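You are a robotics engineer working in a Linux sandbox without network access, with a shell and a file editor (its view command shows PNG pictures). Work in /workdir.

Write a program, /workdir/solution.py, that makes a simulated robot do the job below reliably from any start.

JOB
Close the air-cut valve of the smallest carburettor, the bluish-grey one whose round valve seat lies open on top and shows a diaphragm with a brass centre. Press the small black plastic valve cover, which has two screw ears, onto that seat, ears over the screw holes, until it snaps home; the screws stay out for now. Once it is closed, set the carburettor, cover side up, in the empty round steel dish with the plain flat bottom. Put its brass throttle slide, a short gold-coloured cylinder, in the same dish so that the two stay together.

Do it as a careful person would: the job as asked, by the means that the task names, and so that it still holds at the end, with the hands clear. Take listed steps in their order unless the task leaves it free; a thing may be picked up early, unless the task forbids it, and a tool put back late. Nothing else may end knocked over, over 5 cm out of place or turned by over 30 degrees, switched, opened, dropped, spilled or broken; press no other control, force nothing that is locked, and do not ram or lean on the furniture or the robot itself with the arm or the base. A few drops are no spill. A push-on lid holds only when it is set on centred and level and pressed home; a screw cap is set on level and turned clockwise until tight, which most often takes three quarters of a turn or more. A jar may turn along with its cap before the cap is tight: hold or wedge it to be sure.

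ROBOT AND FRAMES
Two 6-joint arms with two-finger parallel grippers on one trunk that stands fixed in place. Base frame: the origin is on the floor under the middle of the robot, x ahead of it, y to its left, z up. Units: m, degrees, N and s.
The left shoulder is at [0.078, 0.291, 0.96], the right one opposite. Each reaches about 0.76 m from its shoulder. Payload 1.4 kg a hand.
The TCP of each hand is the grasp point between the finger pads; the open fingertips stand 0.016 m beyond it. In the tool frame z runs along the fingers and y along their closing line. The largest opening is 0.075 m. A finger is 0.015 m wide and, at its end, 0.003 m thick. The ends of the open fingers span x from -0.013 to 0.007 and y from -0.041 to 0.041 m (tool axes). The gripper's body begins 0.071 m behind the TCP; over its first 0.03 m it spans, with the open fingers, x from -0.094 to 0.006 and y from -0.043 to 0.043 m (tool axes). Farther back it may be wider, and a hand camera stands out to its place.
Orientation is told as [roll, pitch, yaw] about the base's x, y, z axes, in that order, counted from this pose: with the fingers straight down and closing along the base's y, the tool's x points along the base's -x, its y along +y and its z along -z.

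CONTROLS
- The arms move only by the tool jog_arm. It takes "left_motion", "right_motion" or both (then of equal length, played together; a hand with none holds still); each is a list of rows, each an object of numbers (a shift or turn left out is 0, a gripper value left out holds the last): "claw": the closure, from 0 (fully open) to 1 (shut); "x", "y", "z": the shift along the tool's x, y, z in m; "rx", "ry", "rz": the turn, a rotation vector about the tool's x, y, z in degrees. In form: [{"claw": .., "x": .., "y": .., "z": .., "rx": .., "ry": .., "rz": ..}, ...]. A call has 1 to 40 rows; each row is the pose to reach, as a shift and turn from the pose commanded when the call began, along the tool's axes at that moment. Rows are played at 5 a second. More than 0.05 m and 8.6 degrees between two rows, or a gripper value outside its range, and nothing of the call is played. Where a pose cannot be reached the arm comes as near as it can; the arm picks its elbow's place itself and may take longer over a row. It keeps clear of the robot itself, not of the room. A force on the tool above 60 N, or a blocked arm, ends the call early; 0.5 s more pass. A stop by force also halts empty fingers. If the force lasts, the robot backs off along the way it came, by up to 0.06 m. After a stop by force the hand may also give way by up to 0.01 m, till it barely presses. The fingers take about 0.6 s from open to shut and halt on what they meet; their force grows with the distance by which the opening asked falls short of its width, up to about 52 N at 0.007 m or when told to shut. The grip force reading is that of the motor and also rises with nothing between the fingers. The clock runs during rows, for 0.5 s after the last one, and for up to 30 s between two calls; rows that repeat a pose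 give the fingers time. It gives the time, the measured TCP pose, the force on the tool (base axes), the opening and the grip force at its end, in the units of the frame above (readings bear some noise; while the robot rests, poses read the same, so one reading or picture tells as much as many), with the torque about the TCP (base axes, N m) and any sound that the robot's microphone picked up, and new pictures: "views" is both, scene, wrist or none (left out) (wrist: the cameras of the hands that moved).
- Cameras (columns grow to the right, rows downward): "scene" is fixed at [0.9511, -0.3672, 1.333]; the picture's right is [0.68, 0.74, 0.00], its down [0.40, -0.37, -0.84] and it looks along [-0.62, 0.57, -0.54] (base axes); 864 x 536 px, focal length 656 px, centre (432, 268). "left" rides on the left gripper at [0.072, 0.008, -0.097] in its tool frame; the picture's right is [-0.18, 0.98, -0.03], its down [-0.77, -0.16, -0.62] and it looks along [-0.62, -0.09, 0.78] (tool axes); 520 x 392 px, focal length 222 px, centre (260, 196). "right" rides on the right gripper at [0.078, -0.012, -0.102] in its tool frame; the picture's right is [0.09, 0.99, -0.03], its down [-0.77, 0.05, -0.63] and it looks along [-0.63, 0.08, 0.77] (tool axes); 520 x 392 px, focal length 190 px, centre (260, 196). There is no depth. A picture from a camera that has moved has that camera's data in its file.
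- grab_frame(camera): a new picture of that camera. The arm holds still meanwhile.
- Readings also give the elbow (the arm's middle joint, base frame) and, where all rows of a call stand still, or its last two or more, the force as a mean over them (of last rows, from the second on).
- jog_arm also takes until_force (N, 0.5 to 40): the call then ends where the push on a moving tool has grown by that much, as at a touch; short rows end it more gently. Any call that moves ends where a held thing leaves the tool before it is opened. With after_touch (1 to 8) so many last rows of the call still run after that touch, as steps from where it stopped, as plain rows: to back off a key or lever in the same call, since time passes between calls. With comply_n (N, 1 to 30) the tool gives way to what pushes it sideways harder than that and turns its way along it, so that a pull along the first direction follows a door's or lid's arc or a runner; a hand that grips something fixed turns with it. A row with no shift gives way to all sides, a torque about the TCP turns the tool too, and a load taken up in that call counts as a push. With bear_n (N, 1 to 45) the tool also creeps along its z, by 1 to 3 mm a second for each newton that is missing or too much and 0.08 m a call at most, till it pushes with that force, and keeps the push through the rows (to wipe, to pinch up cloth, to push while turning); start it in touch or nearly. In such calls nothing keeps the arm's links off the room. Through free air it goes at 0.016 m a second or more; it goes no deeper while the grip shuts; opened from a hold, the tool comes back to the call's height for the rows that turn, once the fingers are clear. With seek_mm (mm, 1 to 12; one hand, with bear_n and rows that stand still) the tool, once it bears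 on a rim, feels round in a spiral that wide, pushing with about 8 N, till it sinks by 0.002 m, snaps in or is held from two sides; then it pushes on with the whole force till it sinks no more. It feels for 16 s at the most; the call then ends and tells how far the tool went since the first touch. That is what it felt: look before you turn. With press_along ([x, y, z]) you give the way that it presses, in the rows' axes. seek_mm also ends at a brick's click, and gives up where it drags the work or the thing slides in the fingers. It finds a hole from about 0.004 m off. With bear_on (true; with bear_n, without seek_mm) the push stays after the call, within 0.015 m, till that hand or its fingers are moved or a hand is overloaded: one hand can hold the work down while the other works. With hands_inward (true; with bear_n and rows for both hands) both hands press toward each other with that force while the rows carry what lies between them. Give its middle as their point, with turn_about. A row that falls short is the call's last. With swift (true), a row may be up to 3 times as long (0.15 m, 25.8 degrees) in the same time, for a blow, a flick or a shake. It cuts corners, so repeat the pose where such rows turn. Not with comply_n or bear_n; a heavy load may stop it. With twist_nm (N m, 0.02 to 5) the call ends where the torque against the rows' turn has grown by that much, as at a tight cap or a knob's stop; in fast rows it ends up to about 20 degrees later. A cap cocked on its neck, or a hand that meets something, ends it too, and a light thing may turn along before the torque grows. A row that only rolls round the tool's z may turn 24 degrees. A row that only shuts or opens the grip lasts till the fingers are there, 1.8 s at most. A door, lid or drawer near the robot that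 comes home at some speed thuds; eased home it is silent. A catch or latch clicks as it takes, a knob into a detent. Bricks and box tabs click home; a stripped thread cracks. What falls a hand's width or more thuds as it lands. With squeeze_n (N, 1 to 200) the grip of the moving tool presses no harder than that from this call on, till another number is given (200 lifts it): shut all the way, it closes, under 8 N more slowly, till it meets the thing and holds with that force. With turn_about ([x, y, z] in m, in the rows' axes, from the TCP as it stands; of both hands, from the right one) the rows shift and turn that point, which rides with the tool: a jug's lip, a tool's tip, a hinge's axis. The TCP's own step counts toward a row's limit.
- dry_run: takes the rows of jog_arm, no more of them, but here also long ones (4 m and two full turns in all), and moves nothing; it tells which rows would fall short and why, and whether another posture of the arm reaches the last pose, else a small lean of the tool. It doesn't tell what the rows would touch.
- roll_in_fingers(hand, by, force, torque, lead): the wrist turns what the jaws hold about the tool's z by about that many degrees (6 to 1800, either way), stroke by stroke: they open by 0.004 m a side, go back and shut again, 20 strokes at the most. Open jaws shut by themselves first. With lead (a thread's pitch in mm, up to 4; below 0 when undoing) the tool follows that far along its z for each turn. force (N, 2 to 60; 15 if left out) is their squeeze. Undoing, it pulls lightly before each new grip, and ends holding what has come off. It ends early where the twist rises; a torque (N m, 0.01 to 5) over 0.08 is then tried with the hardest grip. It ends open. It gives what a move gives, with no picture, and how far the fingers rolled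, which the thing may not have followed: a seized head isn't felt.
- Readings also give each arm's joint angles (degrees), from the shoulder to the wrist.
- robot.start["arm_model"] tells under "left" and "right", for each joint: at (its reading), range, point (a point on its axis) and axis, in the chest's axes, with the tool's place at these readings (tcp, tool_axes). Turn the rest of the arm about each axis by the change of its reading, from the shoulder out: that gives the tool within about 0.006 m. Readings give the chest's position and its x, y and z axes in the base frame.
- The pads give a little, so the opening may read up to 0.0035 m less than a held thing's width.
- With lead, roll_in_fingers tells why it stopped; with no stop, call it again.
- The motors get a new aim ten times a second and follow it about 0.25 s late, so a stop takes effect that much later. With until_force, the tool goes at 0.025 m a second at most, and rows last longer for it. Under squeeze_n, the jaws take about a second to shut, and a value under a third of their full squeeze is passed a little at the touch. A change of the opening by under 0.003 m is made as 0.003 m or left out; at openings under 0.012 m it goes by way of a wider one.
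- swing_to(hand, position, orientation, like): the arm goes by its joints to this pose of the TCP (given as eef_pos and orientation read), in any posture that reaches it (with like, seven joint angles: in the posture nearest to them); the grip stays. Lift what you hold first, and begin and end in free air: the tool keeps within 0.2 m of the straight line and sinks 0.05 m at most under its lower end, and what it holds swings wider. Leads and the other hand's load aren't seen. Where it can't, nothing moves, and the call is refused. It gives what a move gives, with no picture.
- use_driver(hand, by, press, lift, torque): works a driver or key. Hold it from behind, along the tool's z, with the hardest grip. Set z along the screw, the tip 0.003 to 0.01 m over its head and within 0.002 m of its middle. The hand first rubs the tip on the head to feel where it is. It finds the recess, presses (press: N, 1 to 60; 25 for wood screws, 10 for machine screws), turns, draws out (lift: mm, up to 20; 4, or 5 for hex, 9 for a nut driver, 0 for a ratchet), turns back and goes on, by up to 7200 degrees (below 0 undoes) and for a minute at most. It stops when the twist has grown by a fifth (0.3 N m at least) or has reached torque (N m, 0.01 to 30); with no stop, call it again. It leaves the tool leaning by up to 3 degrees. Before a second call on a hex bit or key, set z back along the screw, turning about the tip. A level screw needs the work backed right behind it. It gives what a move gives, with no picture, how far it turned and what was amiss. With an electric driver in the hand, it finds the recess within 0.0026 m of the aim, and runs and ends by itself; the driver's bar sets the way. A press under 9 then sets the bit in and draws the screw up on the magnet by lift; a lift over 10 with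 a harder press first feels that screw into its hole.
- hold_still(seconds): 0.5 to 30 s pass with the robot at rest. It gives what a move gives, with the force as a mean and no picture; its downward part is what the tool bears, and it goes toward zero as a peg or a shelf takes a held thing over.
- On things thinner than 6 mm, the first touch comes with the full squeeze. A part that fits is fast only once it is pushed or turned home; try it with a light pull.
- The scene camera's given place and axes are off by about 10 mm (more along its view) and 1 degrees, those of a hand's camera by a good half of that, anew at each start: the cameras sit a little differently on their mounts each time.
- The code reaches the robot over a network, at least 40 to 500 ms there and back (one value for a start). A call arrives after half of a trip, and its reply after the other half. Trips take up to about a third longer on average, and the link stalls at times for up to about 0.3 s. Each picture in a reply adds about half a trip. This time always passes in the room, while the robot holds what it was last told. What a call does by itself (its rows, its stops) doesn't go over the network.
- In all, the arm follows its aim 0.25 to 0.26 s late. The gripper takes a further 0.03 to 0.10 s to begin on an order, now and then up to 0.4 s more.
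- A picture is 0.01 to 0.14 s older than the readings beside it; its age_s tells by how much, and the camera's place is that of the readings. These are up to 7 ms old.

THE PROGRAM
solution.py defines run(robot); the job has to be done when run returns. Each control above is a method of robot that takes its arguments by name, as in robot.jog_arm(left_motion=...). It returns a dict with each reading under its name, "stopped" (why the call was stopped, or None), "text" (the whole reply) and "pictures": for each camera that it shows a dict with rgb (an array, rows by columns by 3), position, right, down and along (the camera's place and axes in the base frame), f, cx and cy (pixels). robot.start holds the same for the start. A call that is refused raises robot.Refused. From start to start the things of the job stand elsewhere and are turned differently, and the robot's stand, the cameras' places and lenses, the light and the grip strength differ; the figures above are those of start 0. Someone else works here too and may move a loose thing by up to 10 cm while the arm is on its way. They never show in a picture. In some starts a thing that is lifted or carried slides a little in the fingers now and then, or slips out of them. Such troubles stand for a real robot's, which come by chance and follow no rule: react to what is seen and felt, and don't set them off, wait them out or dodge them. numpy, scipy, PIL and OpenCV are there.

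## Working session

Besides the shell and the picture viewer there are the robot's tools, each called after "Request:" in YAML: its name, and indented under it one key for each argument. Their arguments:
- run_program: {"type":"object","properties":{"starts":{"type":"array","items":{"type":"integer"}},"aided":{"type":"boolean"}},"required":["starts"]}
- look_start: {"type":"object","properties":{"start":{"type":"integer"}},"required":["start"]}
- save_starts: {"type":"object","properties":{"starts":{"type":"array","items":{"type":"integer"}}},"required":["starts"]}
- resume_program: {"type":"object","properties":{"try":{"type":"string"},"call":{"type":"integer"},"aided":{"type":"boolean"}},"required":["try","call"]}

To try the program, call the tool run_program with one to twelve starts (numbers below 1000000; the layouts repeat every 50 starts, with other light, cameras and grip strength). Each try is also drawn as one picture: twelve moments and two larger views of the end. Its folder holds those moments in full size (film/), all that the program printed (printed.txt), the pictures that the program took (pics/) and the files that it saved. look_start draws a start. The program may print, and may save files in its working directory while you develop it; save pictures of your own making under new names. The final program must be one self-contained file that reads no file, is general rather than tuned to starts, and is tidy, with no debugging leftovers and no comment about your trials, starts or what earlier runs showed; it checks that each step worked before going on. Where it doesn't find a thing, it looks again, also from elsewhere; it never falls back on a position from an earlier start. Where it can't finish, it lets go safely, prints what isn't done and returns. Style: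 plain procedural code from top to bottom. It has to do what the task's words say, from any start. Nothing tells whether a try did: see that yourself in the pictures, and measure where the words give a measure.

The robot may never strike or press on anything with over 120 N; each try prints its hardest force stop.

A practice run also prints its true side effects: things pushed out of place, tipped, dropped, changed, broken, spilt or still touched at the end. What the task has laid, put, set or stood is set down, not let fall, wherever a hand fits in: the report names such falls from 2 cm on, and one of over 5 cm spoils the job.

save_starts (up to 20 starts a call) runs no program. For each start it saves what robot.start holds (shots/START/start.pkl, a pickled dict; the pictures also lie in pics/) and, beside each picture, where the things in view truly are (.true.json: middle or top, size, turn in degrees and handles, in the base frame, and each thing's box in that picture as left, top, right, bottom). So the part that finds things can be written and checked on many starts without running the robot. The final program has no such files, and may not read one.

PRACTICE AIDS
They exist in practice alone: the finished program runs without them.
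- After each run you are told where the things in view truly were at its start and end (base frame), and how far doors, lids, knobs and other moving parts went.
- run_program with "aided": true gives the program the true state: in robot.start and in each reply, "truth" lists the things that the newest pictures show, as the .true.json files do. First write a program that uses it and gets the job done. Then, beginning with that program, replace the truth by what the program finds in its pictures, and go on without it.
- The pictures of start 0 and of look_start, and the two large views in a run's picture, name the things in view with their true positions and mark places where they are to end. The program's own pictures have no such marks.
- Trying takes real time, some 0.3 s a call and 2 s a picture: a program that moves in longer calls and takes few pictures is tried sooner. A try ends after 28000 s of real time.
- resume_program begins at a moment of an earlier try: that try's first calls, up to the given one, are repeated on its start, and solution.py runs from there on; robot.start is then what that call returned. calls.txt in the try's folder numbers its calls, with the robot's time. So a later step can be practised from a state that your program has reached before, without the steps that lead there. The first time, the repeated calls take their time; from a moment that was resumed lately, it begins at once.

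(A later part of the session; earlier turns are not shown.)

```bash
cd /workdir && ls && wc -l src/*.py && cat b.sh && cat src/a_geometry.py src/b_cameras.py
```

```text
__pycache__
b.sh
dev
pics
runs
shots
solution.py
src
start0
tmp
  172 src/a_geometry.py
  235 src/b_cameras.py
  156 src/c_motion.py
  297 src/d_finding.py
  183 src/e_looking.py
  167 src/f_planning.py
  173 src/g_handling.py
   67 src/z_run.py
 1450 total
#!/bin/sh
cat /workdir/src/[a-y]*.py "${1:-/workdir/src/z_run.py}" /workdir/dev/tail.py > /workdir/solution.py && python -m py_compile /workdir/solution.py
"""Close the small carburettor's air-cut valve, then put it and its throttle slide in the dish.

Lengths are in mm and angles in degrees. A pose is a 4 x 4 matrix (or a stack of them) in the
bench frame: the base frame raised to the bench top. A place is (x, y, yaw) on the bench.
"""
from itertools import product
from types import SimpleNamespace as Record

import cv2
import numpy as np
from scipy import sparse
from scipy.spatial.transform import Rotation


# ---------------------------------------------------------------- poses and arm kinematics

X, Y, Z = 0, 1, 2
UPPER_ARM, FOREARM, WRIST, ELBOW_KINK = 264.0, 252.24, 74.0, 13.76
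JOINT_LOW = np.array([-140, -88, 4, -88, -88, -118])
JOINT_HIGH = np.array([140, 118, 161, 88, 88, 118])


def shift(x, y, z):
    offset = np.stack(np.broadcast_arrays(x, y, z), -1)
    pose = np.zeros(offset.shape[:-1] + (4, 4)) + np.eye(4)
    pose[..., :3, 3] = offset
    return pose


def turn(axis, degrees):
    angle = np.radians(degrees)
    pose = np.zeros(angle.shape + (4, 4)) + np.eye(4)
    i, j = (axis + 1) % 3, (axis + 2) % 3
    pose[..., i, i] = pose[..., j, j] = np.cos(angle)
    pose[..., j, i], pose[..., i, j] = np.sin(angle), -np.sin(angle)
    return pose


def from_vector(vector):
    """The pose for a shift and a rotation vector, given as six numbers."""
    pose = shift(*np.moveaxis(vector[..., :3], -1, 0))
    pose[..., :3, :3] = Rotation.from_rotvec(vector[..., 3:], degrees=True).as_matrix()
    return pose


def to_vector(pose):
    rotation = Rotation.from_matrix(pose[..., :3, :3]).as_rotvec(degrees=True)
    return np.concatenate([pose[..., :3, 3], rotation], -1)


def invert(pose):
    return np.linalg.inv(pose)


def apply(pose, points):
    return points @ np.swapaxes(pose[..., :3, :3], -1, -2) + pose[..., None, :3, 3]


def pose_of(place, height=0.0):
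    place = np.asarray(place, float)
    return shift(place[..., 0], place[..., 1], height) @ turn(Z, place[..., 2])


def place_of(pose):
    return np.array([pose[X, 3], pose[Y, 3], np.degrees(np.arctan2(pose[Y, 0], pose[X, 0]))])


def raised(pose, height):
    return shift(0, 0, height) @ pose


def wrap(degrees):
    return (degrees + 180) % 360 - 180


def length(vector):
    return np.linalg.norm(vector, axis=-1)


def apart(first, second):
    """The level distance between places or points."""
    return length(np.subtract(first, second)[..., :2])


def link_poses(side, joints):
    """Shoulder, elbow, wrist and tool in the base frame; side is 1 (left) or -1 (right)."""
    q = np.moveaxis(joints, -1, 0)
    shoulder = shift(60, 300 * side, 960) @ turn(Z, q[0]) @ shift(20, 0, 0)
    elbow = shoulder @ turn(Y, q[1]) @ shift(0, 0, UPPER_ARM)
    wrist = elbow @ turn(Y, q[2]) @ shift(0, 0, FOREARM)
    tool = (wrist @ turn(Y, q[3] + ELBOW_KINK) @ shift(0, 0, WRIST)
            @ turn(X, q[4]) @ turn(Z, q[5]) @ shift(44, 0, 166.3))
    return shoulder, elbow, wrist, tool


def forward(side, joints):
    return link_poses(side, joints)[-1]


def inverse(side, pose):
    """Joint angles for a tool pose in the base frame; beyond reach the arm stretches toward it."""
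    axes = np.moveaxis(pose[..., :3, :], (-1, -2), (0, 1))
    x, y, z = axes[3] - 166.3 * axes[Z] - 44 * axes[X]
    x, y, z = x - 60, y - 300 * side, z - 960
    swing = np.arctan2(y, x)
    outward = axes[:, X] * np.cos(swing) + axes[:, Y] * np.sin(swing)
    sideways = axes[:, Y] * np.cos(swing) - axes[:, X] * np.sin(swing)
    pitch = np.arctan2(outward[Z], axes[Z, Z]) % (2 * np.pi)
    out, up = np.hypot(x, y) - 20 - WRIST * np.sin(pitch), z - WRIST * np.cos(pitch)
    cosine = (out ** 2 + up ** 2 - UPPER_ARM ** 2 - FOREARM ** 2) / (2 * UPPER_ARM * FOREARM)
    elbow = np.arccos(np.clip(cosine, -1, 0.985))
    shoulder = np.arctan2(out, up) - np.arctan2(FOREARM * np.sin(elbow),
                                                UPPER_ARM + FOREARM * np.cos(elbow))
    return np.degrees(np.stack([swing, shoulder, elbow,
                                pitch - shoulder - elbow - np.radians(ELBOW_KINK),
                                -np.arcsin(np.clip(sideways[Z], -1, 1)),
                                np.arctan2(sideways[X], sideways[Y])], -1))


def levers(side, joints, point):
    """Torque (N m) on each joint for one newton that pulls a tool-frame point down."""
    nudged = joints[..., None, :] + 0.01 * np.eye(7, 6)
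    height = forward(side, nudged)[..., Z, :] @ [*point, 1]
    return (height[..., 6:] - height[..., :6]) / np.radians(10)


def joint_margin(joints):
    """How far a posture stays from the joints' ends and from a stretched elbow."""
    room = np.minimum(joints - JOINT_LOW - [0, 0, 8, 0, 0, 0], JOINT_HIGH - joints)
    return room.min(-1)


def body_margin(side, joints):
    """How far the hand's camera and rail stay out of the zone round the cross-bar and arm bases."""
    corners = np.array([(85, 0, -120), (-20, 90, -70), (-20, -90, -70)])
    x, y, z = np.moveaxis(apply(forward(side, joints), corners), -1, 0)
    from_bar = length(np.maximum(np.stack([x - 150, abs(y) - 480, z - 850], -1), 0))
    return np.minimum(from_bar, np.hypot(x - 60, abs(y) - 300) - 30).min(-1) - 31


# ---------------------------------------------------------------- shapes

def box(xs, ys, zs):
    return np.array(list(product(xs, ys, zs)), float)


def disc(x, y, radius, *heights):
    angle = np.radians(np.arange(0, 360, 10))
    return np.array([(x + radius * np.cos(a), y + radius * np.sin(a), z)
                     for a in angle for z in heights])


def finger(sign, width, part=slice(0, 3)):
    """Corners of a finger in the tool frame, from its tip to its root."""
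    sections = [((-6, 7), (0, 2.5), [16]), ((-25, 7), (0, 7), [-4]), ((-80, 7), (0, 25), [-62])]
    corners = np.vstack([box(*section) for section in sections[part]])
    return (corners + [0, width / 2, 0]) * [1, sign, 1]


def hand_parts(width):
    half = max(48, width / 2 + 27)
    return [finger(1, width), finger(-1, width), box((-95, 7), (-half, half), (-125, -60))]


def arm_parts(arm):
    """Generous hulls round an arm's links and hand."""
    *joints, tool = raised(np.array(link_poses(arm.side, arm.joints)), -ROUGH_BENCH)
    shoulder, elbow, wrist = apply(np.array(joints), box((-55, 55), (-50, 50), (-45, 45)))
    hand = apply(tool, np.vstack([box((-110, 110), (-70, 70), (-60, -150)), box([0], (-50, 50), [30])]))
    return [np.vstack(ends) for ends in ((shoulder, elbow), (elbow, wrist), (wrist, hand))]


# ---------------------------------------------------------------- pictures

def project(view, points):
    """Pixel coordinates of bench-frame points."""
    local = (points - view.pose[:3, 3]) @ view.pose[:3, :3]
    return view.centre + view.focal * local[..., :2] / np.maximum(local[..., 2:], 1)


def paint(canvas, corners, value):
    """Fill the convex hull of some (column, row) points."""
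    hull = cv2.convexHull(np.round(np.clip(corners, -9000, 9000) * 16).astype(np.int32))
    cv2.fillConvexPoly(canvas, hull, value, shift=4)


def level_grid(middle, half, step, height=0.0):
    """Points on a level plane; x runs along the rows and y down the columns."""
    counts = np.round(np.divide(half, (step, step)))
    x, y = np.meshgrid(*(np.arange(-n, n + 1) * step + at for n, at in zip(counts, middle)))
    return np.dstack([x, y, np.full(x.shape, height)])


def sample(view, image, grid):
    return cv2.remap(np.float32(image), np.float32(project(view, grid)), None, cv2.INTER_LINEAR)


def blur(image, sigma):
    return cv2.GaussianBlur(np.float32(image), (0, 0), sigma)


def camera_pose(picture):
    pose = shift(*np.multiply(picture['position'], 1000))
    axes = np.stack([picture['right'], picture['down'], picture['along']], 1)
    pose[:3, :3] = Rotation.from_matrix(axes).as_matrix()
    return pose


def make_view(picture, arm=None):
    """A picture's channels: warmth is red over blue, tone is low only for what is dark and cold."""
    rgb = np.asarray(picture['rgb'], np.float32)
    grey = np.log(rgb.mean(2) + 20) - 5
    smooth = blur(rgb, 0.7) + 12
    warmth = np.log(smooth[..., 0] / smooth[..., 2])
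    warmth -= np.percentile(warmth[grey <= np.percentile(grey, 12)], 35)
    warmth = np.clip(warmth, -0.05, 0.4)
    edges = np.minimum(5 * np.hypot(*np.gradient(blur(grey, 0.7))), 0.5)
    view = Record(arm=arm, free=np.ones(grey.shape, np.uint8), slip=np.zeros(6), tips=[],
                  focal=picture['f'], centre=np.array([picture['cx'], picture['cy']]) - 0.5,
                  given=raised(camera_pose(picture), -ROUGH_BENCH), doubt=np.repeat([14, 0.8], 3))
    view.grey, view.warmth, view.tone, view.edges = np.float16([grey, warmth, grey + 2 * warmth, edges])
    if arm:
        view.joints, view.width, view.doubt = arm.joints, arm.width, np.repeat([0.5, 0.13], 3)
        view.pose = arm.mount
        blank_out(view, hand_parts(arm.width))
    return view


def blank_out(view, parts):
    for part in parts:
        paint(view.free, project(view, part), 0)
    view.free = cv2.erode(view.free, np.ones((3, 3)))


def best(finds):
    """Of some tuples, the one that begins with the highest score."""
    return max(finds, key=lambda find: find[0])


def peak(scores):
    """Value and position (last axis first, between the samples) of an array's highest point."""
    index = np.array(np.unravel_index(scores.argmax(), scores.shape))
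    position = index.astype(float)
    for axis, step in enumerate(np.eye(scores.ndim, dtype=int)):
        if 0 < index[axis] < scores.shape[axis] - 1:
            before, at, after = (scores[tuple(index + k * step)] for k in (-1, 0, 1))
            position[axis] += (after - before) / (4 * at - 2 * before - 2 * after + 1e-9)
    return scores.max(), position[::-1]


def find_fingertips(view):
    """Note where the two fingertips show, as pairs of a tool-frame point and its pixel."""
    in_tool = Record(pose=view.arm.mount, centre=view.centre, focal=view.focal)
    half, reach, fine = 14, 26, 8
    for sign in (1, -1):
        tip = np.array([7, sign * view.width / 2, 16])
        pixel = project(in_tool, tip)
        canvas = np.ones((fine * (2 * half + 1),) * 2, np.float32)
        corners = project(in_tool, finger(sign, view.width, slice(0, 2)))
        paint(canvas, (corners - pixel + half + 0.5) * fine - 0.5, 0)
        template = cv2.resize(canvas, None, fx=1 / fine, fy=1 / fine, interpolation=cv2.INTER_AREA)
        near = cv2.dilate(1 - np.round(template), np.ones((9, 9)))
        patch = cv2.getRectSubPix(np.float32(view.grey), (2 * (half + reach) + 1,) * 2, pixel)
        scores = cv2.matchTemplate(patch, blur(template, 0.7), cv2.TM_CCOEFF_NORMED, mask=near)
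        score, position = peak(np.nan_to_num(scores, posinf=0))
        if score > 0.85:
            view.tips.append((tip, pixel + position - reach))


# ---------------------------------------------------------------- self-calibration

ROUGH_BENCH = 780
USUAL_SAG = np.array([0, 0.07, 0.03, 0.3, 0.43, 0])
PLAY = np.array([0.14, 0.1, 0.1, 0.1, 0.07, 0])
ERROR_DOUBT = np.tile([0.7, 0.7, 0.7, 3.5, 3.5, 3.5,      # the joints' zeros
                       4, 4, 10, 0.6, 0.6, 0.6,           # the camera on its bracket
                       12, 12, 15, 0.6, 1.2, 0.3,         # the arm's base against the bench
                       0.01, 0.05, 0.05, 0.1, 0.1, 0.01,  # sag, degrees per N m
                       0.2, 0.4, 0.2, 0.1, 0.1, 0.05], 2)  # the joints' scales, per cent


def find_marks(view):
    """Spots in the bench top's mottling: their sight lines, places on the bench and descriptors."""
    eye, along = view.pose[:3, 3], view.pose[:3, 2]
    middle = eye + along * min(eye[Z] / max(-along[Z], 0.1), 250 if view.arm else 1500)
    half = 320 if view.arm else 520
    layers = np.dstack([view.grey, view.warmth, view.free])
    grey, warmth, free = cv2.split(sample(view, layers, level_grid(middle, half, 1)))
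    detail = np.clip(128 + 560 * (blur(grey, 0.8) - blur(grey, 12)), 0, 255).astype(np.uint8)
    usable = cv2.erode(np.uint8((blur(warmth, 2) > 0.12) & (free > 0.99)), np.ones((13, 13)))
    spots, looks = cv2.SIFT_create(contrastThreshold=0.02).detectAndCompute(detail, usable)
    best = np.argsort([-spot.response for spot in spots])[:1800 if view.arm else 4000]
    view.marks = np.array([spots[i].pt for i in best]).reshape(-1, 2) - 0.25 - half + middle[:2]
    view.looks = np.uint8(looks[best]) if len(best) else None
    pixels = project(view, np.pad(view.marks, ((0, 0), (0, 1))))
    view.rays = np.c_[(pixels - view.centre) / view.focal, np.ones(len(pixels))]


def link_marks(job, view):
    """Pair the newest view's marks with those of the earlier views that overlap it most."""
    def squares(other):
        return {tuple(square) for square in other.marks // 25}

    newest, covered = len(job.views) - 1, squares(view)
    overlap = [len(covered & squares(other)) for other in job.views[:-1]]
    for index in np.argsort(overlap)[-6:]:
        other = job.views[index]
        if overlap[index] < 8:
            continue
        twins = cv2.BFMatcher().knnMatch(np.float32(view.looks), np.float32(other.looks), k=2)
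        pairs = np.array([(a.queryIdx, a.trainIdx) for a, b in twins
                          if a.distance < 0.78 * b.distance
                          and length(view.marks[a.queryIdx] - other.marks[a.trainIdx]) < 120])
        if len(pairs) < 15:
            continue
        _, agree = cv2.findHomography(view.marks[pairs[:, 0]], other.marks[pairs[:, 1]],
                                      cv2.RANSAC, 1.5)
        pairs = job.random.permutation(pairs[agree[:, 0] > 0])[:70]
        if len(pairs) >= 15:
            job.links += [(newest, index, *view.rays[a], *other.rays[b]) for a, b in pairs]


def joint_errors(arm, joints):
    """What the true joint angles have beyond the readings: zero, scale, sag and play."""
    weight = 12 * levers(arm.side, joints, (-30, 0, -100))
    return (arm.zero + arm.scale * (joints - [0, 35, 60, 55, 0, 0])
            + arm.sag * weight + PLAY * np.tanh(weight / 0.05))


def true_pose(arm, joints):
    return arm.base @ forward(arm.side, joints + joint_errors(arm, joints))


def adopt(job, errors):
    """Put a set of the arms' and hand cameras' errors into effect; gives all views' poses."""
    job.errors = errors
    for arm, (zero, mount, base, sag, scale) in zip(job.arms, errors.reshape(2, 5, 6)):
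        arm.zero, arm.sag, arm.scale = zero, sag + USUAL_SAG, scale / 100
        arm.mount = arm.given_mount @ from_vector(mount)
        arm.base = shift(450, 0, 100) @ from_vector(base) @ shift(-450, 0, -100 - ROUGH_BENCH)
        views = [view for view in job.views if view.arm is arm]
        joints = np.reshape([view.joints for view in views], (-1, 6))
        for view, pose in zip(views, true_pose(arm, joints) @ arm.mount):
            view.given = pose
    poses = np.array([view.given for view in job.views])
    poses = poses @ from_vector(np.array([view.slip for view in job.views]))
    for view, pose in zip(job.views, poses):
        view.pose = pose
    return poses


def calibrate(job, rounds):
    """Adjust the errors and every view's own small slip till marks and fingertips agree."""
    links = np.reshape(job.links, (-1, 8))
    ends = links[:, :2].astype(int).T
    tips = [(view, *seen) for view in job.views for seen in view.tips]
    count = len(job.errors)
    doubt = np.concatenate([ERROR_DOUBT] + [view.doubt for view in job.views])

    def landing(poses, end):
        pose = poses[ends[end]]
        ray = np.einsum('nij,nj->ni', pose[:, :3, :3], links[:, 2 + 3 * end:5 + 3 * end])
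        ray *= pose[:, Z, 3:] / np.maximum(-ray[:, 2:], 0.05)
        return pose[:, :2, 3] + ray[:, :2], np.minimum(length(ray), 400)[:, None]

    def gap(first, second):
        return ((first[0] - second[0]) * 1000 / (first[1] + second[1])).ravel()

    def tip_gap():
        return np.ravel([project(Record(**{**vars(view), 'pose': view.arm.mount}), tip) - pixel
                         for view, tip, pixel in tips]) / 0.4

    for remaining in reversed(range(rounds)):
        errors, columns, nudge = job.errors, [], 1e-4
        for change in np.vstack([np.eye(count) * nudge, np.zeros(count)]):
            poses = adopt(job, errors + change)
            landed = landing(poses, 0), landing(poses, 1)
            columns.append(np.r_[gap(*landed), tip_gap()])
        misfit = columns.pop()
        rows = np.arange(2 * len(links))
        by_slip = sparse.csr_matrix((len(misfit), 6 * len(poses)))
        for axis, end in product(range(6), range(2)):
            moved = list(landed)
            moved[end] = landing(poses @ from_vector(np.eye(6)[axis] * nudge), end)
            where = rows, np.repeat(6 * ends[end] + axis, 2)
            by_slip += sparse.csr_matrix((gap(*moved) - misfit[rows], where), by_slip.shape)
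        slopes = sparse.hstack([sparse.csr_matrix((columns - misfit).T), by_slip]).tocsr() / nudge
        tolerance = 1.5 * 1.5 ** remaining
        weight = np.repeat(1 / (1 + (length(misfit.reshape(-1, 2)) / tolerance) ** 2), 2)
        values = np.concatenate([errors] + [view.slip for view in job.views])
        normal = (slopes.T @ sparse.diags(weight) @ slopes).toarray() + np.diag(doubt ** -2)
        values -= np.linalg.solve(normal, slopes.T @ (weight * misfit) + values / doubt ** 2)
        for view, slip in zip(job.views, values[count:].reshape(-1, 6)):
            view.slip = slip
        adopt(job, values[:count])


def add_view(job, picture, arm=None):
    view = make_view(picture, arm)
    job.views.append(view)
    adopt(job, job.errors)
    blank_out(view, [part for other in job.arms if not arm for part in arm_parts(other)])
    find_marks(view)
    link_marks(job, view)
    return view
```

```bash
cd /workdir && cat src/c_motion.py src/d_finding.py
```

```text
# ---------------------------------------------------------------- moving the arms

DEAD_BAND = np.array([0.34, 0.7, 0.2, 0.25, 0.36, 0.33])
STIFFNESS = np.radians([75, 75, 75, 12, 12, 12])
TRAVEL_HEIGHT = 80
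OPEN = 75
TIP = (0, 0, 16)


class Trouble(Exception):
    """A step didn't go as planned; the work has to be looked at afresh."""


def read_pose(reply, name):
    pose = shift(*np.multiply(reply[name + '_eef_pos'], 1000))
    pose[:3, :3] = Rotation.from_euler('xyz', reply[name + '_orientation'], degrees=True).as_matrix()
    return pose @ turn(Y, 180)


def read(job, reply):
    for arm in job.arms:
        joints = inverse(arm.side, read_pose(reply, arm.name))
        joints[0] = np.clip(arm.joints[0], joints[0] - PLAY[0], joints[0] + PLAY[0])
        arm.joints, arm.width = joints, reply[arm.name + '_gripper_width'] * 1000
    for line in reply['text'].splitlines():
        if line.startswith('heard') and ('snap' in line or 'pop' in line):
            job.snapped = line.rfind('snap') > line.rfind('pop')


def tool_pose(arm):
    return arm.trim @ true_pose(arm, arm.joints)


def joints_for(arm, pose):
    """The readings at which the tool truly has this pose, as far as the joints' ranges allow."""
    true = inverse(arm.side, invert(arm.trim @ arm.base) @ pose)
    readings = true - joint_errors(arm, true - joint_errors(arm, true))
    return np.clip(readings, JOINT_LOW + 1, JOINT_HIGH - 1)


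def command(job, arm, postures):
    """Play a series of commanded postures as rows of jog_arm."""
    for first in range(0, len(postures), 40):
        batch = np.clip(postures[first:first + 40], JOINT_LOW, JOINT_HIGH)
        steps = to_vector(invert(forward(arm.side, arm.command)) @ forward(arm.side, batch))
        steps[:, :3] /= 1000
        rows = [dict(zip(('x', 'y', 'z', 'rx', 'ry', 'rz'), step)) for step in steps.tolist()]
        reply = job.robot.jog_arm(**{arm.name + '_motion': rows})
        read(job, reply)
        arm.command = batch[-1]
        if reply['stopped'] or 'out of reach' in reply['text']:
            arm.command = arm.aim = arm.joints
            raise Trouble(reply['stopped'] or 'a pose was out of reach')


def follow(job, arm, path, pace, press=0.0):
    """Go along a path of readings at pace mm a row, at its end pressing down with some newtons.

    The joints are springs with friction, so each is led by its dead band and held against its load.
    """
    path = np.vstack([arm.aim, path])
    poses = forward(arm.side, path)
    steps = to_vector(invert(poses[:-1]) @ poses[1:])
    way = np.r_[0, np.cumsum(np.maximum(length(steps[:, :3]), 4.5 * length(steps[:, 3:])) + 1e-6)]
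    count = int(way[-1] / pace) + 3
    speed = np.minimum(np.minimum(np.arange(1, count + 1), np.arange(count, 0, -1)), 3)
    shares = np.cumsum(np.r_[speed, 0]) / speed.sum()
    postures = np.stack([np.interp(shares * way[-1], way, joint) for joint in path.T], 1)
    for posture, step in zip(postures, np.diff(postures, axis=0, prepend=path[:1])):
        arm.lead = np.clip(arm.lead + step / 0.1, -1, 1)
        posture += arm.lead * DEAD_BAND
    postures += (press * shares[:, None] - arm.load) * levers(arm.side, postures, TIP) / STIFFNESS
    lead_in = np.linspace(arm.command, postures[0], 2 + int(abs(postures[0] - arm.command).sum() / 4))
    command(job, arm, np.vstack([lead_in[1:-1], postures]))
    arm.aim = path[-1]


def move(job, arm, pose, pace=8, press=0.0):
    """Go to a pose in a straight line."""
    start = arm.trim @ true_pose(arm, arm.aim)
    line = start @ from_vector(np.linspace(0, to_vector(invert(start) @ pose), 16)[1:])
    follow(job, arm, joints_for(arm, line), pace, press)


def offset(pose, wanted):
    """How the fingertips stand off from a wanted pose, a degree of turn counting as half a mm."""
    turned = to_vector(invert(wanted) @ pose)[..., 3:]
    return np.concatenate([(pose - wanted)[..., :3, :] @ [*TIP, 1], turned / 2], -1)


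def settle(job, arm, pose, tolerance):
    """Creep onto a pose in free air, sparing the shoulder, which sticks the most."""
    ease = np.array([1, 0.25, 0.6, 1, 0.5, 1])
    pose = arm.trim @ true_pose(arm, joints_for(arm, pose))
    for attempt in range(14 if tolerance < 2 else 4):
        error = offset(tool_pose(arm), pose)
        if length(error) < tolerance * 1.07 ** attempt:
            break
        nudged = arm.trim @ true_pose(arm, arm.joints + np.diag(ease) / 100)
        slopes = (offset(nudged, pose) - error) * 100
        step = -ease * np.linalg.solve(slopes @ slopes.T + 0.1 * np.eye(6), slopes @ error)
        if arm.load:
            give = np.sum(levers(arm.side, arm.joints, TIP) ** 2 / STIFFNESS) * np.radians(1000)
            excess = error[Z] - np.clip(error[Z], -2, 2)
            arm.load = np.clip(arm.load - 0.6 * excess / give, 2.3, 5)
        arm.aim, arm.lead = arm.joints, np.zeros(6)
        follow(job, arm, arm.joints + step, 4)


def set_fingers(job, arm, width, **options):
    rows = [{'claw': float(np.clip(1 - width / OPEN, 0, 1))}]
    read(job, job.robot.jog_arm(**{arm.name + '_motion': rows}, **options))


def hand_points(width):
    """Points on the fingers, the gripper's body and the camera with its stalk, in the tool frame."""
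    points = [[TIP], box((-95, -45, 7), (-46, 0, 46), (-70, -95)), box((-75, -13), (-30, 30), [-170]),
              apply(shift(85, 0, -120) @ turn(Y, -38), box(*[(-16, 0, 16)] * 3)),
              box((10, 30, 50), [0], [-112])]
    for sign in (1, -1):
        tip, middle, root = finger(sign, width).reshape(3, 4, 3)
        points += [*np.linspace(tip, middle, 4)[:-1], *np.linspace(middle, root, 9)]
    return np.vstack(points)


def travel(job, arm, pose):
    """Take the empty hand to a pose by its joints, over the top of everything on the bench."""
    goal = joints_for(arm, pose)
    path = np.linspace(arm.joints, goal, 30)
    for _ in range(30):
        low = apply(true_pose(arm, path), hand_points(arm.width))[..., Z].min(1) < TRAVEL_HEIGHT
        path[low | (body_margin(arm.side, path) < 0), 1] -= 1
    follow(job, arm, np.vstack([path, goal]), 28)


def park(job, arm):
    """Take a hand up and out to its own side, where its commanded pose is also set afresh."""
    if arm.parked:
        return
    rest = np.array([40.0 * arm.side, 0, 72, 84, 0, 0])
    travel(job, arm, true_pose(arm, rest))
    pose = forward(arm.side, rest) @ turn(Y, 180)
    read(job, job.robot.swing_to(
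        hand=arm.name, position=(pose[:3, 3] / 1000).tolist(), like=[-40, 0, 0, 86, 84, 90, 0],
        orientation=Rotation.from_matrix(pose[:3, :3]).as_euler('xyz', degrees=True).tolist()))
    arm.command, arm.aim, arm.parked = rest, rest, True


def call_up(job, arm):
    """Leave the bench to one arm."""
    for other in job.arms:
        if other is not arm:
            park(job, other)
    arm.parked = False


# ---------------------------------------------------------------- the things, and finding them

SEAT = np.array([16.4, -34.4])
EARS = np.array([(13.4, -10.3), (-13.4, 10.3)])
LOBE = np.array([0, 17.5])
COVER_HOME = pose_of((*SEAT, -1), 46)
DISH_FLOOR = 14


def pattern(channel, margin, *patches, striped=False, within=('bench', 'dish')):
    """What a thing looks like in a channel: (corners, shade) patches, on shade 1 within a margin.

    A patch with no shade is left out of account.
    """
    return Record(channel=channel, margin=margin, patches=patches, striped=striped, within=within)


COVER_PARTS = [disc(0, 0, 13.5, 0, 4.5), disc(0, 0, 8, 0, 9), disc(*LOBE, 5, 0, 5),
               *(disc(*ear, 5, 0, 4) for ear in EARS)]
CARB_PARTS = [np.vstack([box((-21, 21), [24], (1, 42)), box((-18, 18), [46], (4, 39))]),
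              box((-25, 25), (9, 27), (0, 44)), box((-34.5, -30), (-24, 8), (2, 40)),
              apply(turn(Y, 90), disc(-20.5, -8, 16.5, -22, 33)),
              apply(turn(X, 90), disc(0, 20.5, 13, 15, 49)), box((25, 35), (10, 14), (40, 44)),
              disc(*SEAT, 13.3, 33, 47), disc(*SEAT + EARS[0], 4.4, 38, 47)]
SLIDE_PART = apply(turn(Y, 90), disc(-8.5, 0, 8.5, -18.5, 18.5))
FITTINGS = [(disc(-18.2, -19.2, 7, 45), 0.25), (disc(-8.6, -11.4, 5, 46), 0.3),
            (disc(-1.2, -2.4, 7, 48.5), 0.3), (disc(-18.2, -19.2, 4.8, 45), 0.7),
            (disc(-18.2, -19.2, 2.2, 45), 0), (disc(-8.6, -11.4, 2.8, 46), 0.75),
            (disc(-1.2, -2.4, 4.5, 48.5), 0.8)]
OPEN_SEAT = [*((disc(*SEAT + ear, 4.4, 46.7), 0.55) for ear in EARS),
             *((disc(*SEAT + ear, 2, 46.7), 0) for ear in EARS), (disc(*SEAT, 13.3, 46.7), 0.55),
             (disc(*SEAT, 11.3, 46.7), 0.2), (disc(*SEAT, 6, 46.7), 1)]
CLOSED_SEAT = [(apply(COVER_HOME, part), 0) for part in COVER_PARTS]
CARB_OUTLINE = [pattern('tone', 12, *((part, 0) for part in CARB_PARTS), within=['bench']),
                pattern('edges', 12, *((part, 2) for part in CARB_PARTS), within=['dish'])]
CARB_OPEN = [*CARB_OUTLINE, pattern('tone', 0, *FITTINGS, *OPEN_SEAT)]
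CARB_CLOSED = [*CARB_OUTLINE, pattern('tone', 0, *FITTINGS, *CLOSED_SEAT)]
COVER_LOOKS = [pattern('tone', 4, *((part, 0) for part in COVER_PARTS),
                       *((disc(*ear, 1.8, 2), 0.5) for ear in EARS))]
DISH_LOOKS = [pattern('warmth', 14, (disc(0, 0, 74, 42), 0)),
              pattern('edges', 7, (disc(0, 0, 76, 42), 2), (disc(0, 0, 71, 42), 1),
                      (disc(0, 0, 66, 42), None))]
SLIDE_LOOKS = [pattern('grey', 22, (SLIDE_PART, 2), striped=True, within=['bench']),
               pattern('edges', 22, (SLIDE_PART, 2), within=['bench']),
               pattern('warmth', 6, (SLIDE_PART, 2), within=['dish'])]
PAD_SKIN = 2.2
CHART_STEP = 4
CHART = level_grid((500, 0), (440, 1100), CHART_STEP)
FROM_SHOULDER = length(abs(CHART) - (60, 300, 0))


def hand_pose(x, y, z, heading, lean, back=0.0):
    """Tool pose with the fingertips' middle some way behind a point; leaning points them ahead."""
    return (shift(x, y, z + PAD_SKIN) @ turn(Z, heading) @ shift(-back, 0, 0)
            @ turn(Y, 180 - lean) @ shift(0, 0, -TIP[Z]))


def grip(pose, width, opening, cost=0.0, slack=6, bears=0.0, presses=False):
    """A way to hold a thing: the tool's pose in its frame and the width that the fingers meet.

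    While they shut, they may bear on the bench with some newtons, so as not to ride over a low rim.
    """
    return Record(pose=pose, width=width, opening=opening, cost=cost, slack=slack, bears=bears,
                  presses=presses)


def finger_span(lean, height):
    """How far a finger reaches behind and ahead of its tip's middle, up to a height above that."""
    lean = np.radians(lean)
    behind = 7 * np.cos(lean) + (height + 7 * np.sin(lean)) * max(np.tan(lean), 0)
    ahead = 6 * np.cos(lean) + (height - 6 * np.sin(lean)) * max(np.tan(np.pi / 4 - lean), 0)
    return behind, ahead


def carb_grips():
    """Behind the flange, which holds best, by the float bowl, or across the throat."""
    grips = []
    for lean in (37, 45, 52):
        grips.append(grip(hand_pose(-26.5, -8, 14, 0, lean, finger_span(lean, 30)[1]), 34, 52))
    for lean, height in ((15, 16), (25, 16), (35, 16), (45, 18), (52, 20), (58, 25)):
        pose = hand_pose(0, 18, height, -90, lean, finger_span(lean, 26)[1])
        grips.append(grip(pose, 49, OPEN, 0.6 + abs(lean - 35) / 60))
    for lean in (0, 10, 20):
        pose = hand_pose(0, 18, 16, 90, lean, -finger_span(lean, 26)[0])
        grips.append(grip(pose, 49, OPEN, 1))
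    for lean, heading in product((0, 15, 30, 43, 52), (90, -90)):
        pose = hand_pose(-0.5, 0, 18, heading, lean, lean / 10)
        grips.append(grip(pose, 66, OPEN, 1 + (lean > 50)))
    return grips


def carb_handles():
    """Holds that reach farther, but serve only to drag it: the seat's wall, the bowl's end."""
    return ([grip(hand_pose(*SEAT, 44, heading, lean, -5), 33, 56, abs(lean - 45) / 30, slack=14)
             for heading, lean in product(range(85, 196, 10), (45, 52, 58, 63))]
            + [grip(hand_pose(0, 34, 25, heading, 58), 43, 70, abs(heading + 90) / 20, slack=14)
               for heading in (-104, -90, -76)]
            + [grip(hand_pose(-29, -8, 25, heading, 58), 34, 52, abs(heading) / 20)
               for heading in (-8, 0, 8)])


def low_pose(heading, lean, height):
    """Tool pose over a low thing's middle, with the fingers' lowest corner at a height."""
    back = np.interp(lean, (0, 10, 20, 30, 46), (0, -1.5, -3.5, -4.5, -6))
    return hand_pose(0, 0, height + 7 * abs(np.sin(np.radians(lean))), heading, lean, back)


def cover_grips():
    """By the rim between the ears; only a fairly upright hand can press it home."""
    grips = []
    for skew, heading, lean in product((-12, 0, 12), (116, 296), (0, 10, 20, 30)):
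        grips.append(grip(low_pose(heading + skew, lean, 0.4), 24.5, 41,
                          abs(skew) / 30 + (lean / 20) ** 2, slack=2, bears=lean / 20, presses=True))
    for skew, heading, lean in product((-20, 0, 20), (116, 296), (0, 15, 30, 39, 46, 52)):
        grips.append(grip(low_pose(heading + skew, lean, 0.5), 25, 41,
                          abs(skew) / 30 + lean / 100, bears=lean / 20))
    return grips


def slide_grips():
    """Across it, also somewhat askew, or by its ends."""
    ways = (0, 16, 34, 0), (-22, 16, 38, 3), (22, 16, 38, 3), (90, 36, 52, 0.5)
    return [grip(low_pose(heading + flip, lean, 3), width, opening, cost + lean / 100)
            for (heading, width, opening, cost), flip, lean
            in product(ways, (0, 180), (0, 12, 24, 34, 43, 52))]


def make_things():
    """Size is the radius, level the height of what shows best, sure the score of a clear sighting."""
    things = [
        Record(name='dish', size=75, level=42, symmetry=1, grain=1.0, sure=0.53,
               guises=[DISH_LOOKS], parts=[disc(0, 0, 75, 0, 42)]),
        Record(name='carburettor', size=60, level=46, symmetry=360, grain=0.5, sure=0.62, weight=3,
               guises=[CARB_OPEN, CARB_CLOSED], parts=CARB_PARTS, grips=carb_grips()),
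        Record(name='valve cover', size=23, level=3, symmetry=360, grain=0.3, sure=0.85, weight=0,
               guises=[COVER_LOOKS], parts=COVER_PARTS, grips=cover_grips()),
        Record(name='throttle slide', size=21, level=8.5, symmetry=180, grain=0.35, sure=0.6,
               weight=0, guises=[SLIDE_LOOKS], parts=[SLIDE_PART], grips=slide_grips())]
    for thing in things:
        thing.looks, thing.place, thing.known, thing.doubted = thing.guises[0], None, False, np.inf
    return things


def footing(job, thing, place):
    """The height of what a thing rests on at a place: the bench, the dish's floor or the seat."""
    if thing is job.cover and job.carb.place is not None:
        seat = (resting(job, job.carb) @ COVER_HOME)[:3, 3]
        if length(place[:2] - seat[:2]) < 14:
            return seat[Z]
    if thing is job.dish or job.dish.place is None or length(place[:2] - job.dish.place[:2]) > 62:
        return 0
    return DISH_FLOOR


def resting(job, thing):
    return pose_of(thing.place, footing(job, thing, thing.place))


def sharpness(view, grid):
    """How well a view shows level points: best from near and from straight above."""
    sight = view.pose[:3, 3] - grid
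    steepness = np.maximum(sight[..., Z], 0) / length(sight)
    return sample(view, view.free, grid) * (view.focal / length(sight)) ** 2 * steepness ** 3


def chart(views, channel, level):
    """A channel averaged over some views, as a map of the bench."""
    grid, total, weights = CHART + [0, 0, level], 0, 1e-3
    for view in views:
        weight = sharpness(view, grid)
        total += weight * sample(view, blur(getattr(view, channel), 1), grid)
        weights += weight
    return total / weights


def cell(places):
    """The rows and columns of some places in such a map."""
    return tuple(np.int32((places[:, :2] - CHART[0, 0, :2]) / CHART_STEP).T[::-1])


def sketch(view, look, pose, grid, step):
    """A pattern as a view would show it on a level grid, and where it counts."""
    eye, level = view.pose[:3, 3], grid[0, 0, Z]
    shades, counts = np.full(grid.shape[:2], 100, np.uint8), np.zeros(grid.shape[:2], np.uint8)
    for corners, shade in look.patches:
        sight = apply(pose, corners) - eye
        spots = eye + sight * (level - eye[Z]) / np.minimum(sight[:, Z:], -1) - grid[0, 0]
        paint(counts, spots[:, :2] / step, 2 if shade is None else 1)
        if shade is not None:
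            paint(shades, spots[:, :2] / step, 100 * shade)
    distance = cv2.distanceTransform(np.uint8(counts == 0), cv2.DIST_L2, 3)
    counts = (distance <= look.margin / step) & (counts < 2)
    haze = 0.7 * length(eye - pose[:3, 3]) / view.focal / step
    return blur(shades, max(haze, 0.7)), np.float32(counts)


def likeness(image, free, shades, counts):
    """Correlation of a sketch with the free part of an image, for every shift of the sketch."""
    def total(layer, kernel):
        return cv2.matchTemplate(layer * free, kernel, cv2.TM_CCORR)

    shades = (shades - np.average(shades, weights=counts + 1e-9)) * counts
    area = total(free, counts) + 1
    mean = total(image, counts) / area
    spread = np.abs(total(image ** 2, counts) - area * mean ** 2) + counts.sum() * 0.04 ** 2
    return ((total(image, shades) - mean * total(free, shades))
            / np.sqrt(spread * np.sum(shades ** 2) + 1))


def stripes(image, yaw, step):
    """How strongly an image is striped along a direction."""
    down, right = np.gradient(image, step)
    slope = (right + 1j * down) * np.exp(-1j * np.radians(yaw))
    return blur(np.tanh(20 * (abs(slope.imag) - abs(slope.real))), 1.5 / step)


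def match(views, thing, guess, reach, turns, step, height=0.0):
    """The score and place at which a thing best fits the three best views, near a guess."""
    looks = [look for look in thing.looks if ('dish' if height else 'bench') in look.within]
    inner = level_grid(guess, thing.size + looks[0].margin + 3, step, thing.level + height)
    border = round(reach / step)
    outer = level_grid(guess, (len(inner) // 2 + border) * step, step, thing.level + height)
    core = level_grid(guess, thing.size, thing.size / 3, thing.level + height)
    weights = np.array([np.sqrt(sharpness(view, core)).mean() + 1e-6 for view in views])
    weights[np.argsort(-weights)[3:]] = 0
    scores = 0
    for (view, weight), look in product(zip(views, weights / weights.sum()), looks):
        if weight > 0:
            pixels = step * view.focal / length(view.pose[:3, 3] - core[3, 3])
            image = sample(view, blur(getattr(view, look.channel), 0.4 * pixels), outer)
            free = np.floor(sample(view, view.free, outer))
            scores += weight / len(looks) * np.array([
                likeness(stripes(image, yaw, step) if look.striped else image, free,
                         *sketch(view, look, pose_of((*guess[:2], yaw), height), inner, step))
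                for yaw in guess[2] + turns])
    score, (x, y, index) = peak(scores)
    return score, np.add(guess, [(x - border) * step, (y - border) * step,
                                 np.interp(index, range(len(turns)), turns)])


def refine(views, thing, guess, height=0.0):
    """The score and exact place of a thing that lies within some mm and degrees of a guess."""
    for reach, turns, step in (7, np.arange(-16, 17, 4), 2), (2, np.arange(-4, 5, 2), 1):
        score, guess = match(views, thing, guess, reach, turns[abs(turns) < thing.symmetry],
                             step * thing.grain, height)
    return score, guess


def recognise(job, views, thing, spot):
    """The score and place of a thing that may lie near a spot, turned any way.

    The dish is searched as a whole, and its reflections are allowed for in the score.
    """
    height = footing(job, thing, spot)
    reach, stride, step, allowance = 14 + thing.size / 4, 12, 4 * thing.grain, 1
    if height == DISH_FLOOR:
        spot = (*job.dish.place[:2], spot[2])
        reach, stride, step, allowance = 70 - 0.6 * thing.size, 8, 3 * thing.grain, 1.25
    _, place = match(views, thing, spot, reach, np.arange(0, thing.symmetry, stride), step, height)
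    score, place = refine(views, thing, place, height)
    return score * allowance, place


def search(job, views, thing):
    """The places on the bench that look most like a thing, the best first."""
    promise = (chart(views, 'edges', thing.level) if thing is not job.dish
               else (0.4 - chart(views, 'warmth', thing.level)) * job.bench)
    scale = 0.45 * thing.size / CHART_STEP
    promise = (blur(promise, scale) - blur(promise, 2 * scale)) * job.bench
    for other in others(job, thing):
        if other.size > thing.size and other is not job.dish:
            promise[length(CHART[..., :2] - other.place[:2]) < 0.6 * other.size] = 0
    finds = []
    for _ in range(4 if thing.size > 50 else 8):
        spot = CHART.reshape(-1, 3)[promise.argmax()]
        promise[length(CHART - spot) < 1.5 * thing.size] = 0
        finds.append(recognise(job, views, thing, spot))
    return [place for _, place in sorted(finds, key=lambda find: -find[0])]


def others(job, *things):
    return [other for other in job.things
            if other.place is not None and not any(other is thing for thing in things)]


def map_bench(job):
    """Note where the bench lies within reach, and how far each spot is from its edge."""
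    warm = np.uint8(chart(job.views, 'warmth', 0) > 0.25)
    warm = cv2.morphologyEx(warm, cv2.MORPH_OPEN, np.ones((13, 13))) * (FROM_SHOULDER < 900)
    if not warm.any():
        raise Trouble('the bench is not to be seen')
    bench = np.zeros(warm.shape, np.uint8)
    paint(bench, np.argwhere(warm)[:, ::-1], 1)
    job.bench = (bench > 0) & (FROM_SHOULDER < 780)
    job.from_edge = cv2.distanceTransform(bench, cv2.DIST_L2, 5) * CHART_STEP
```

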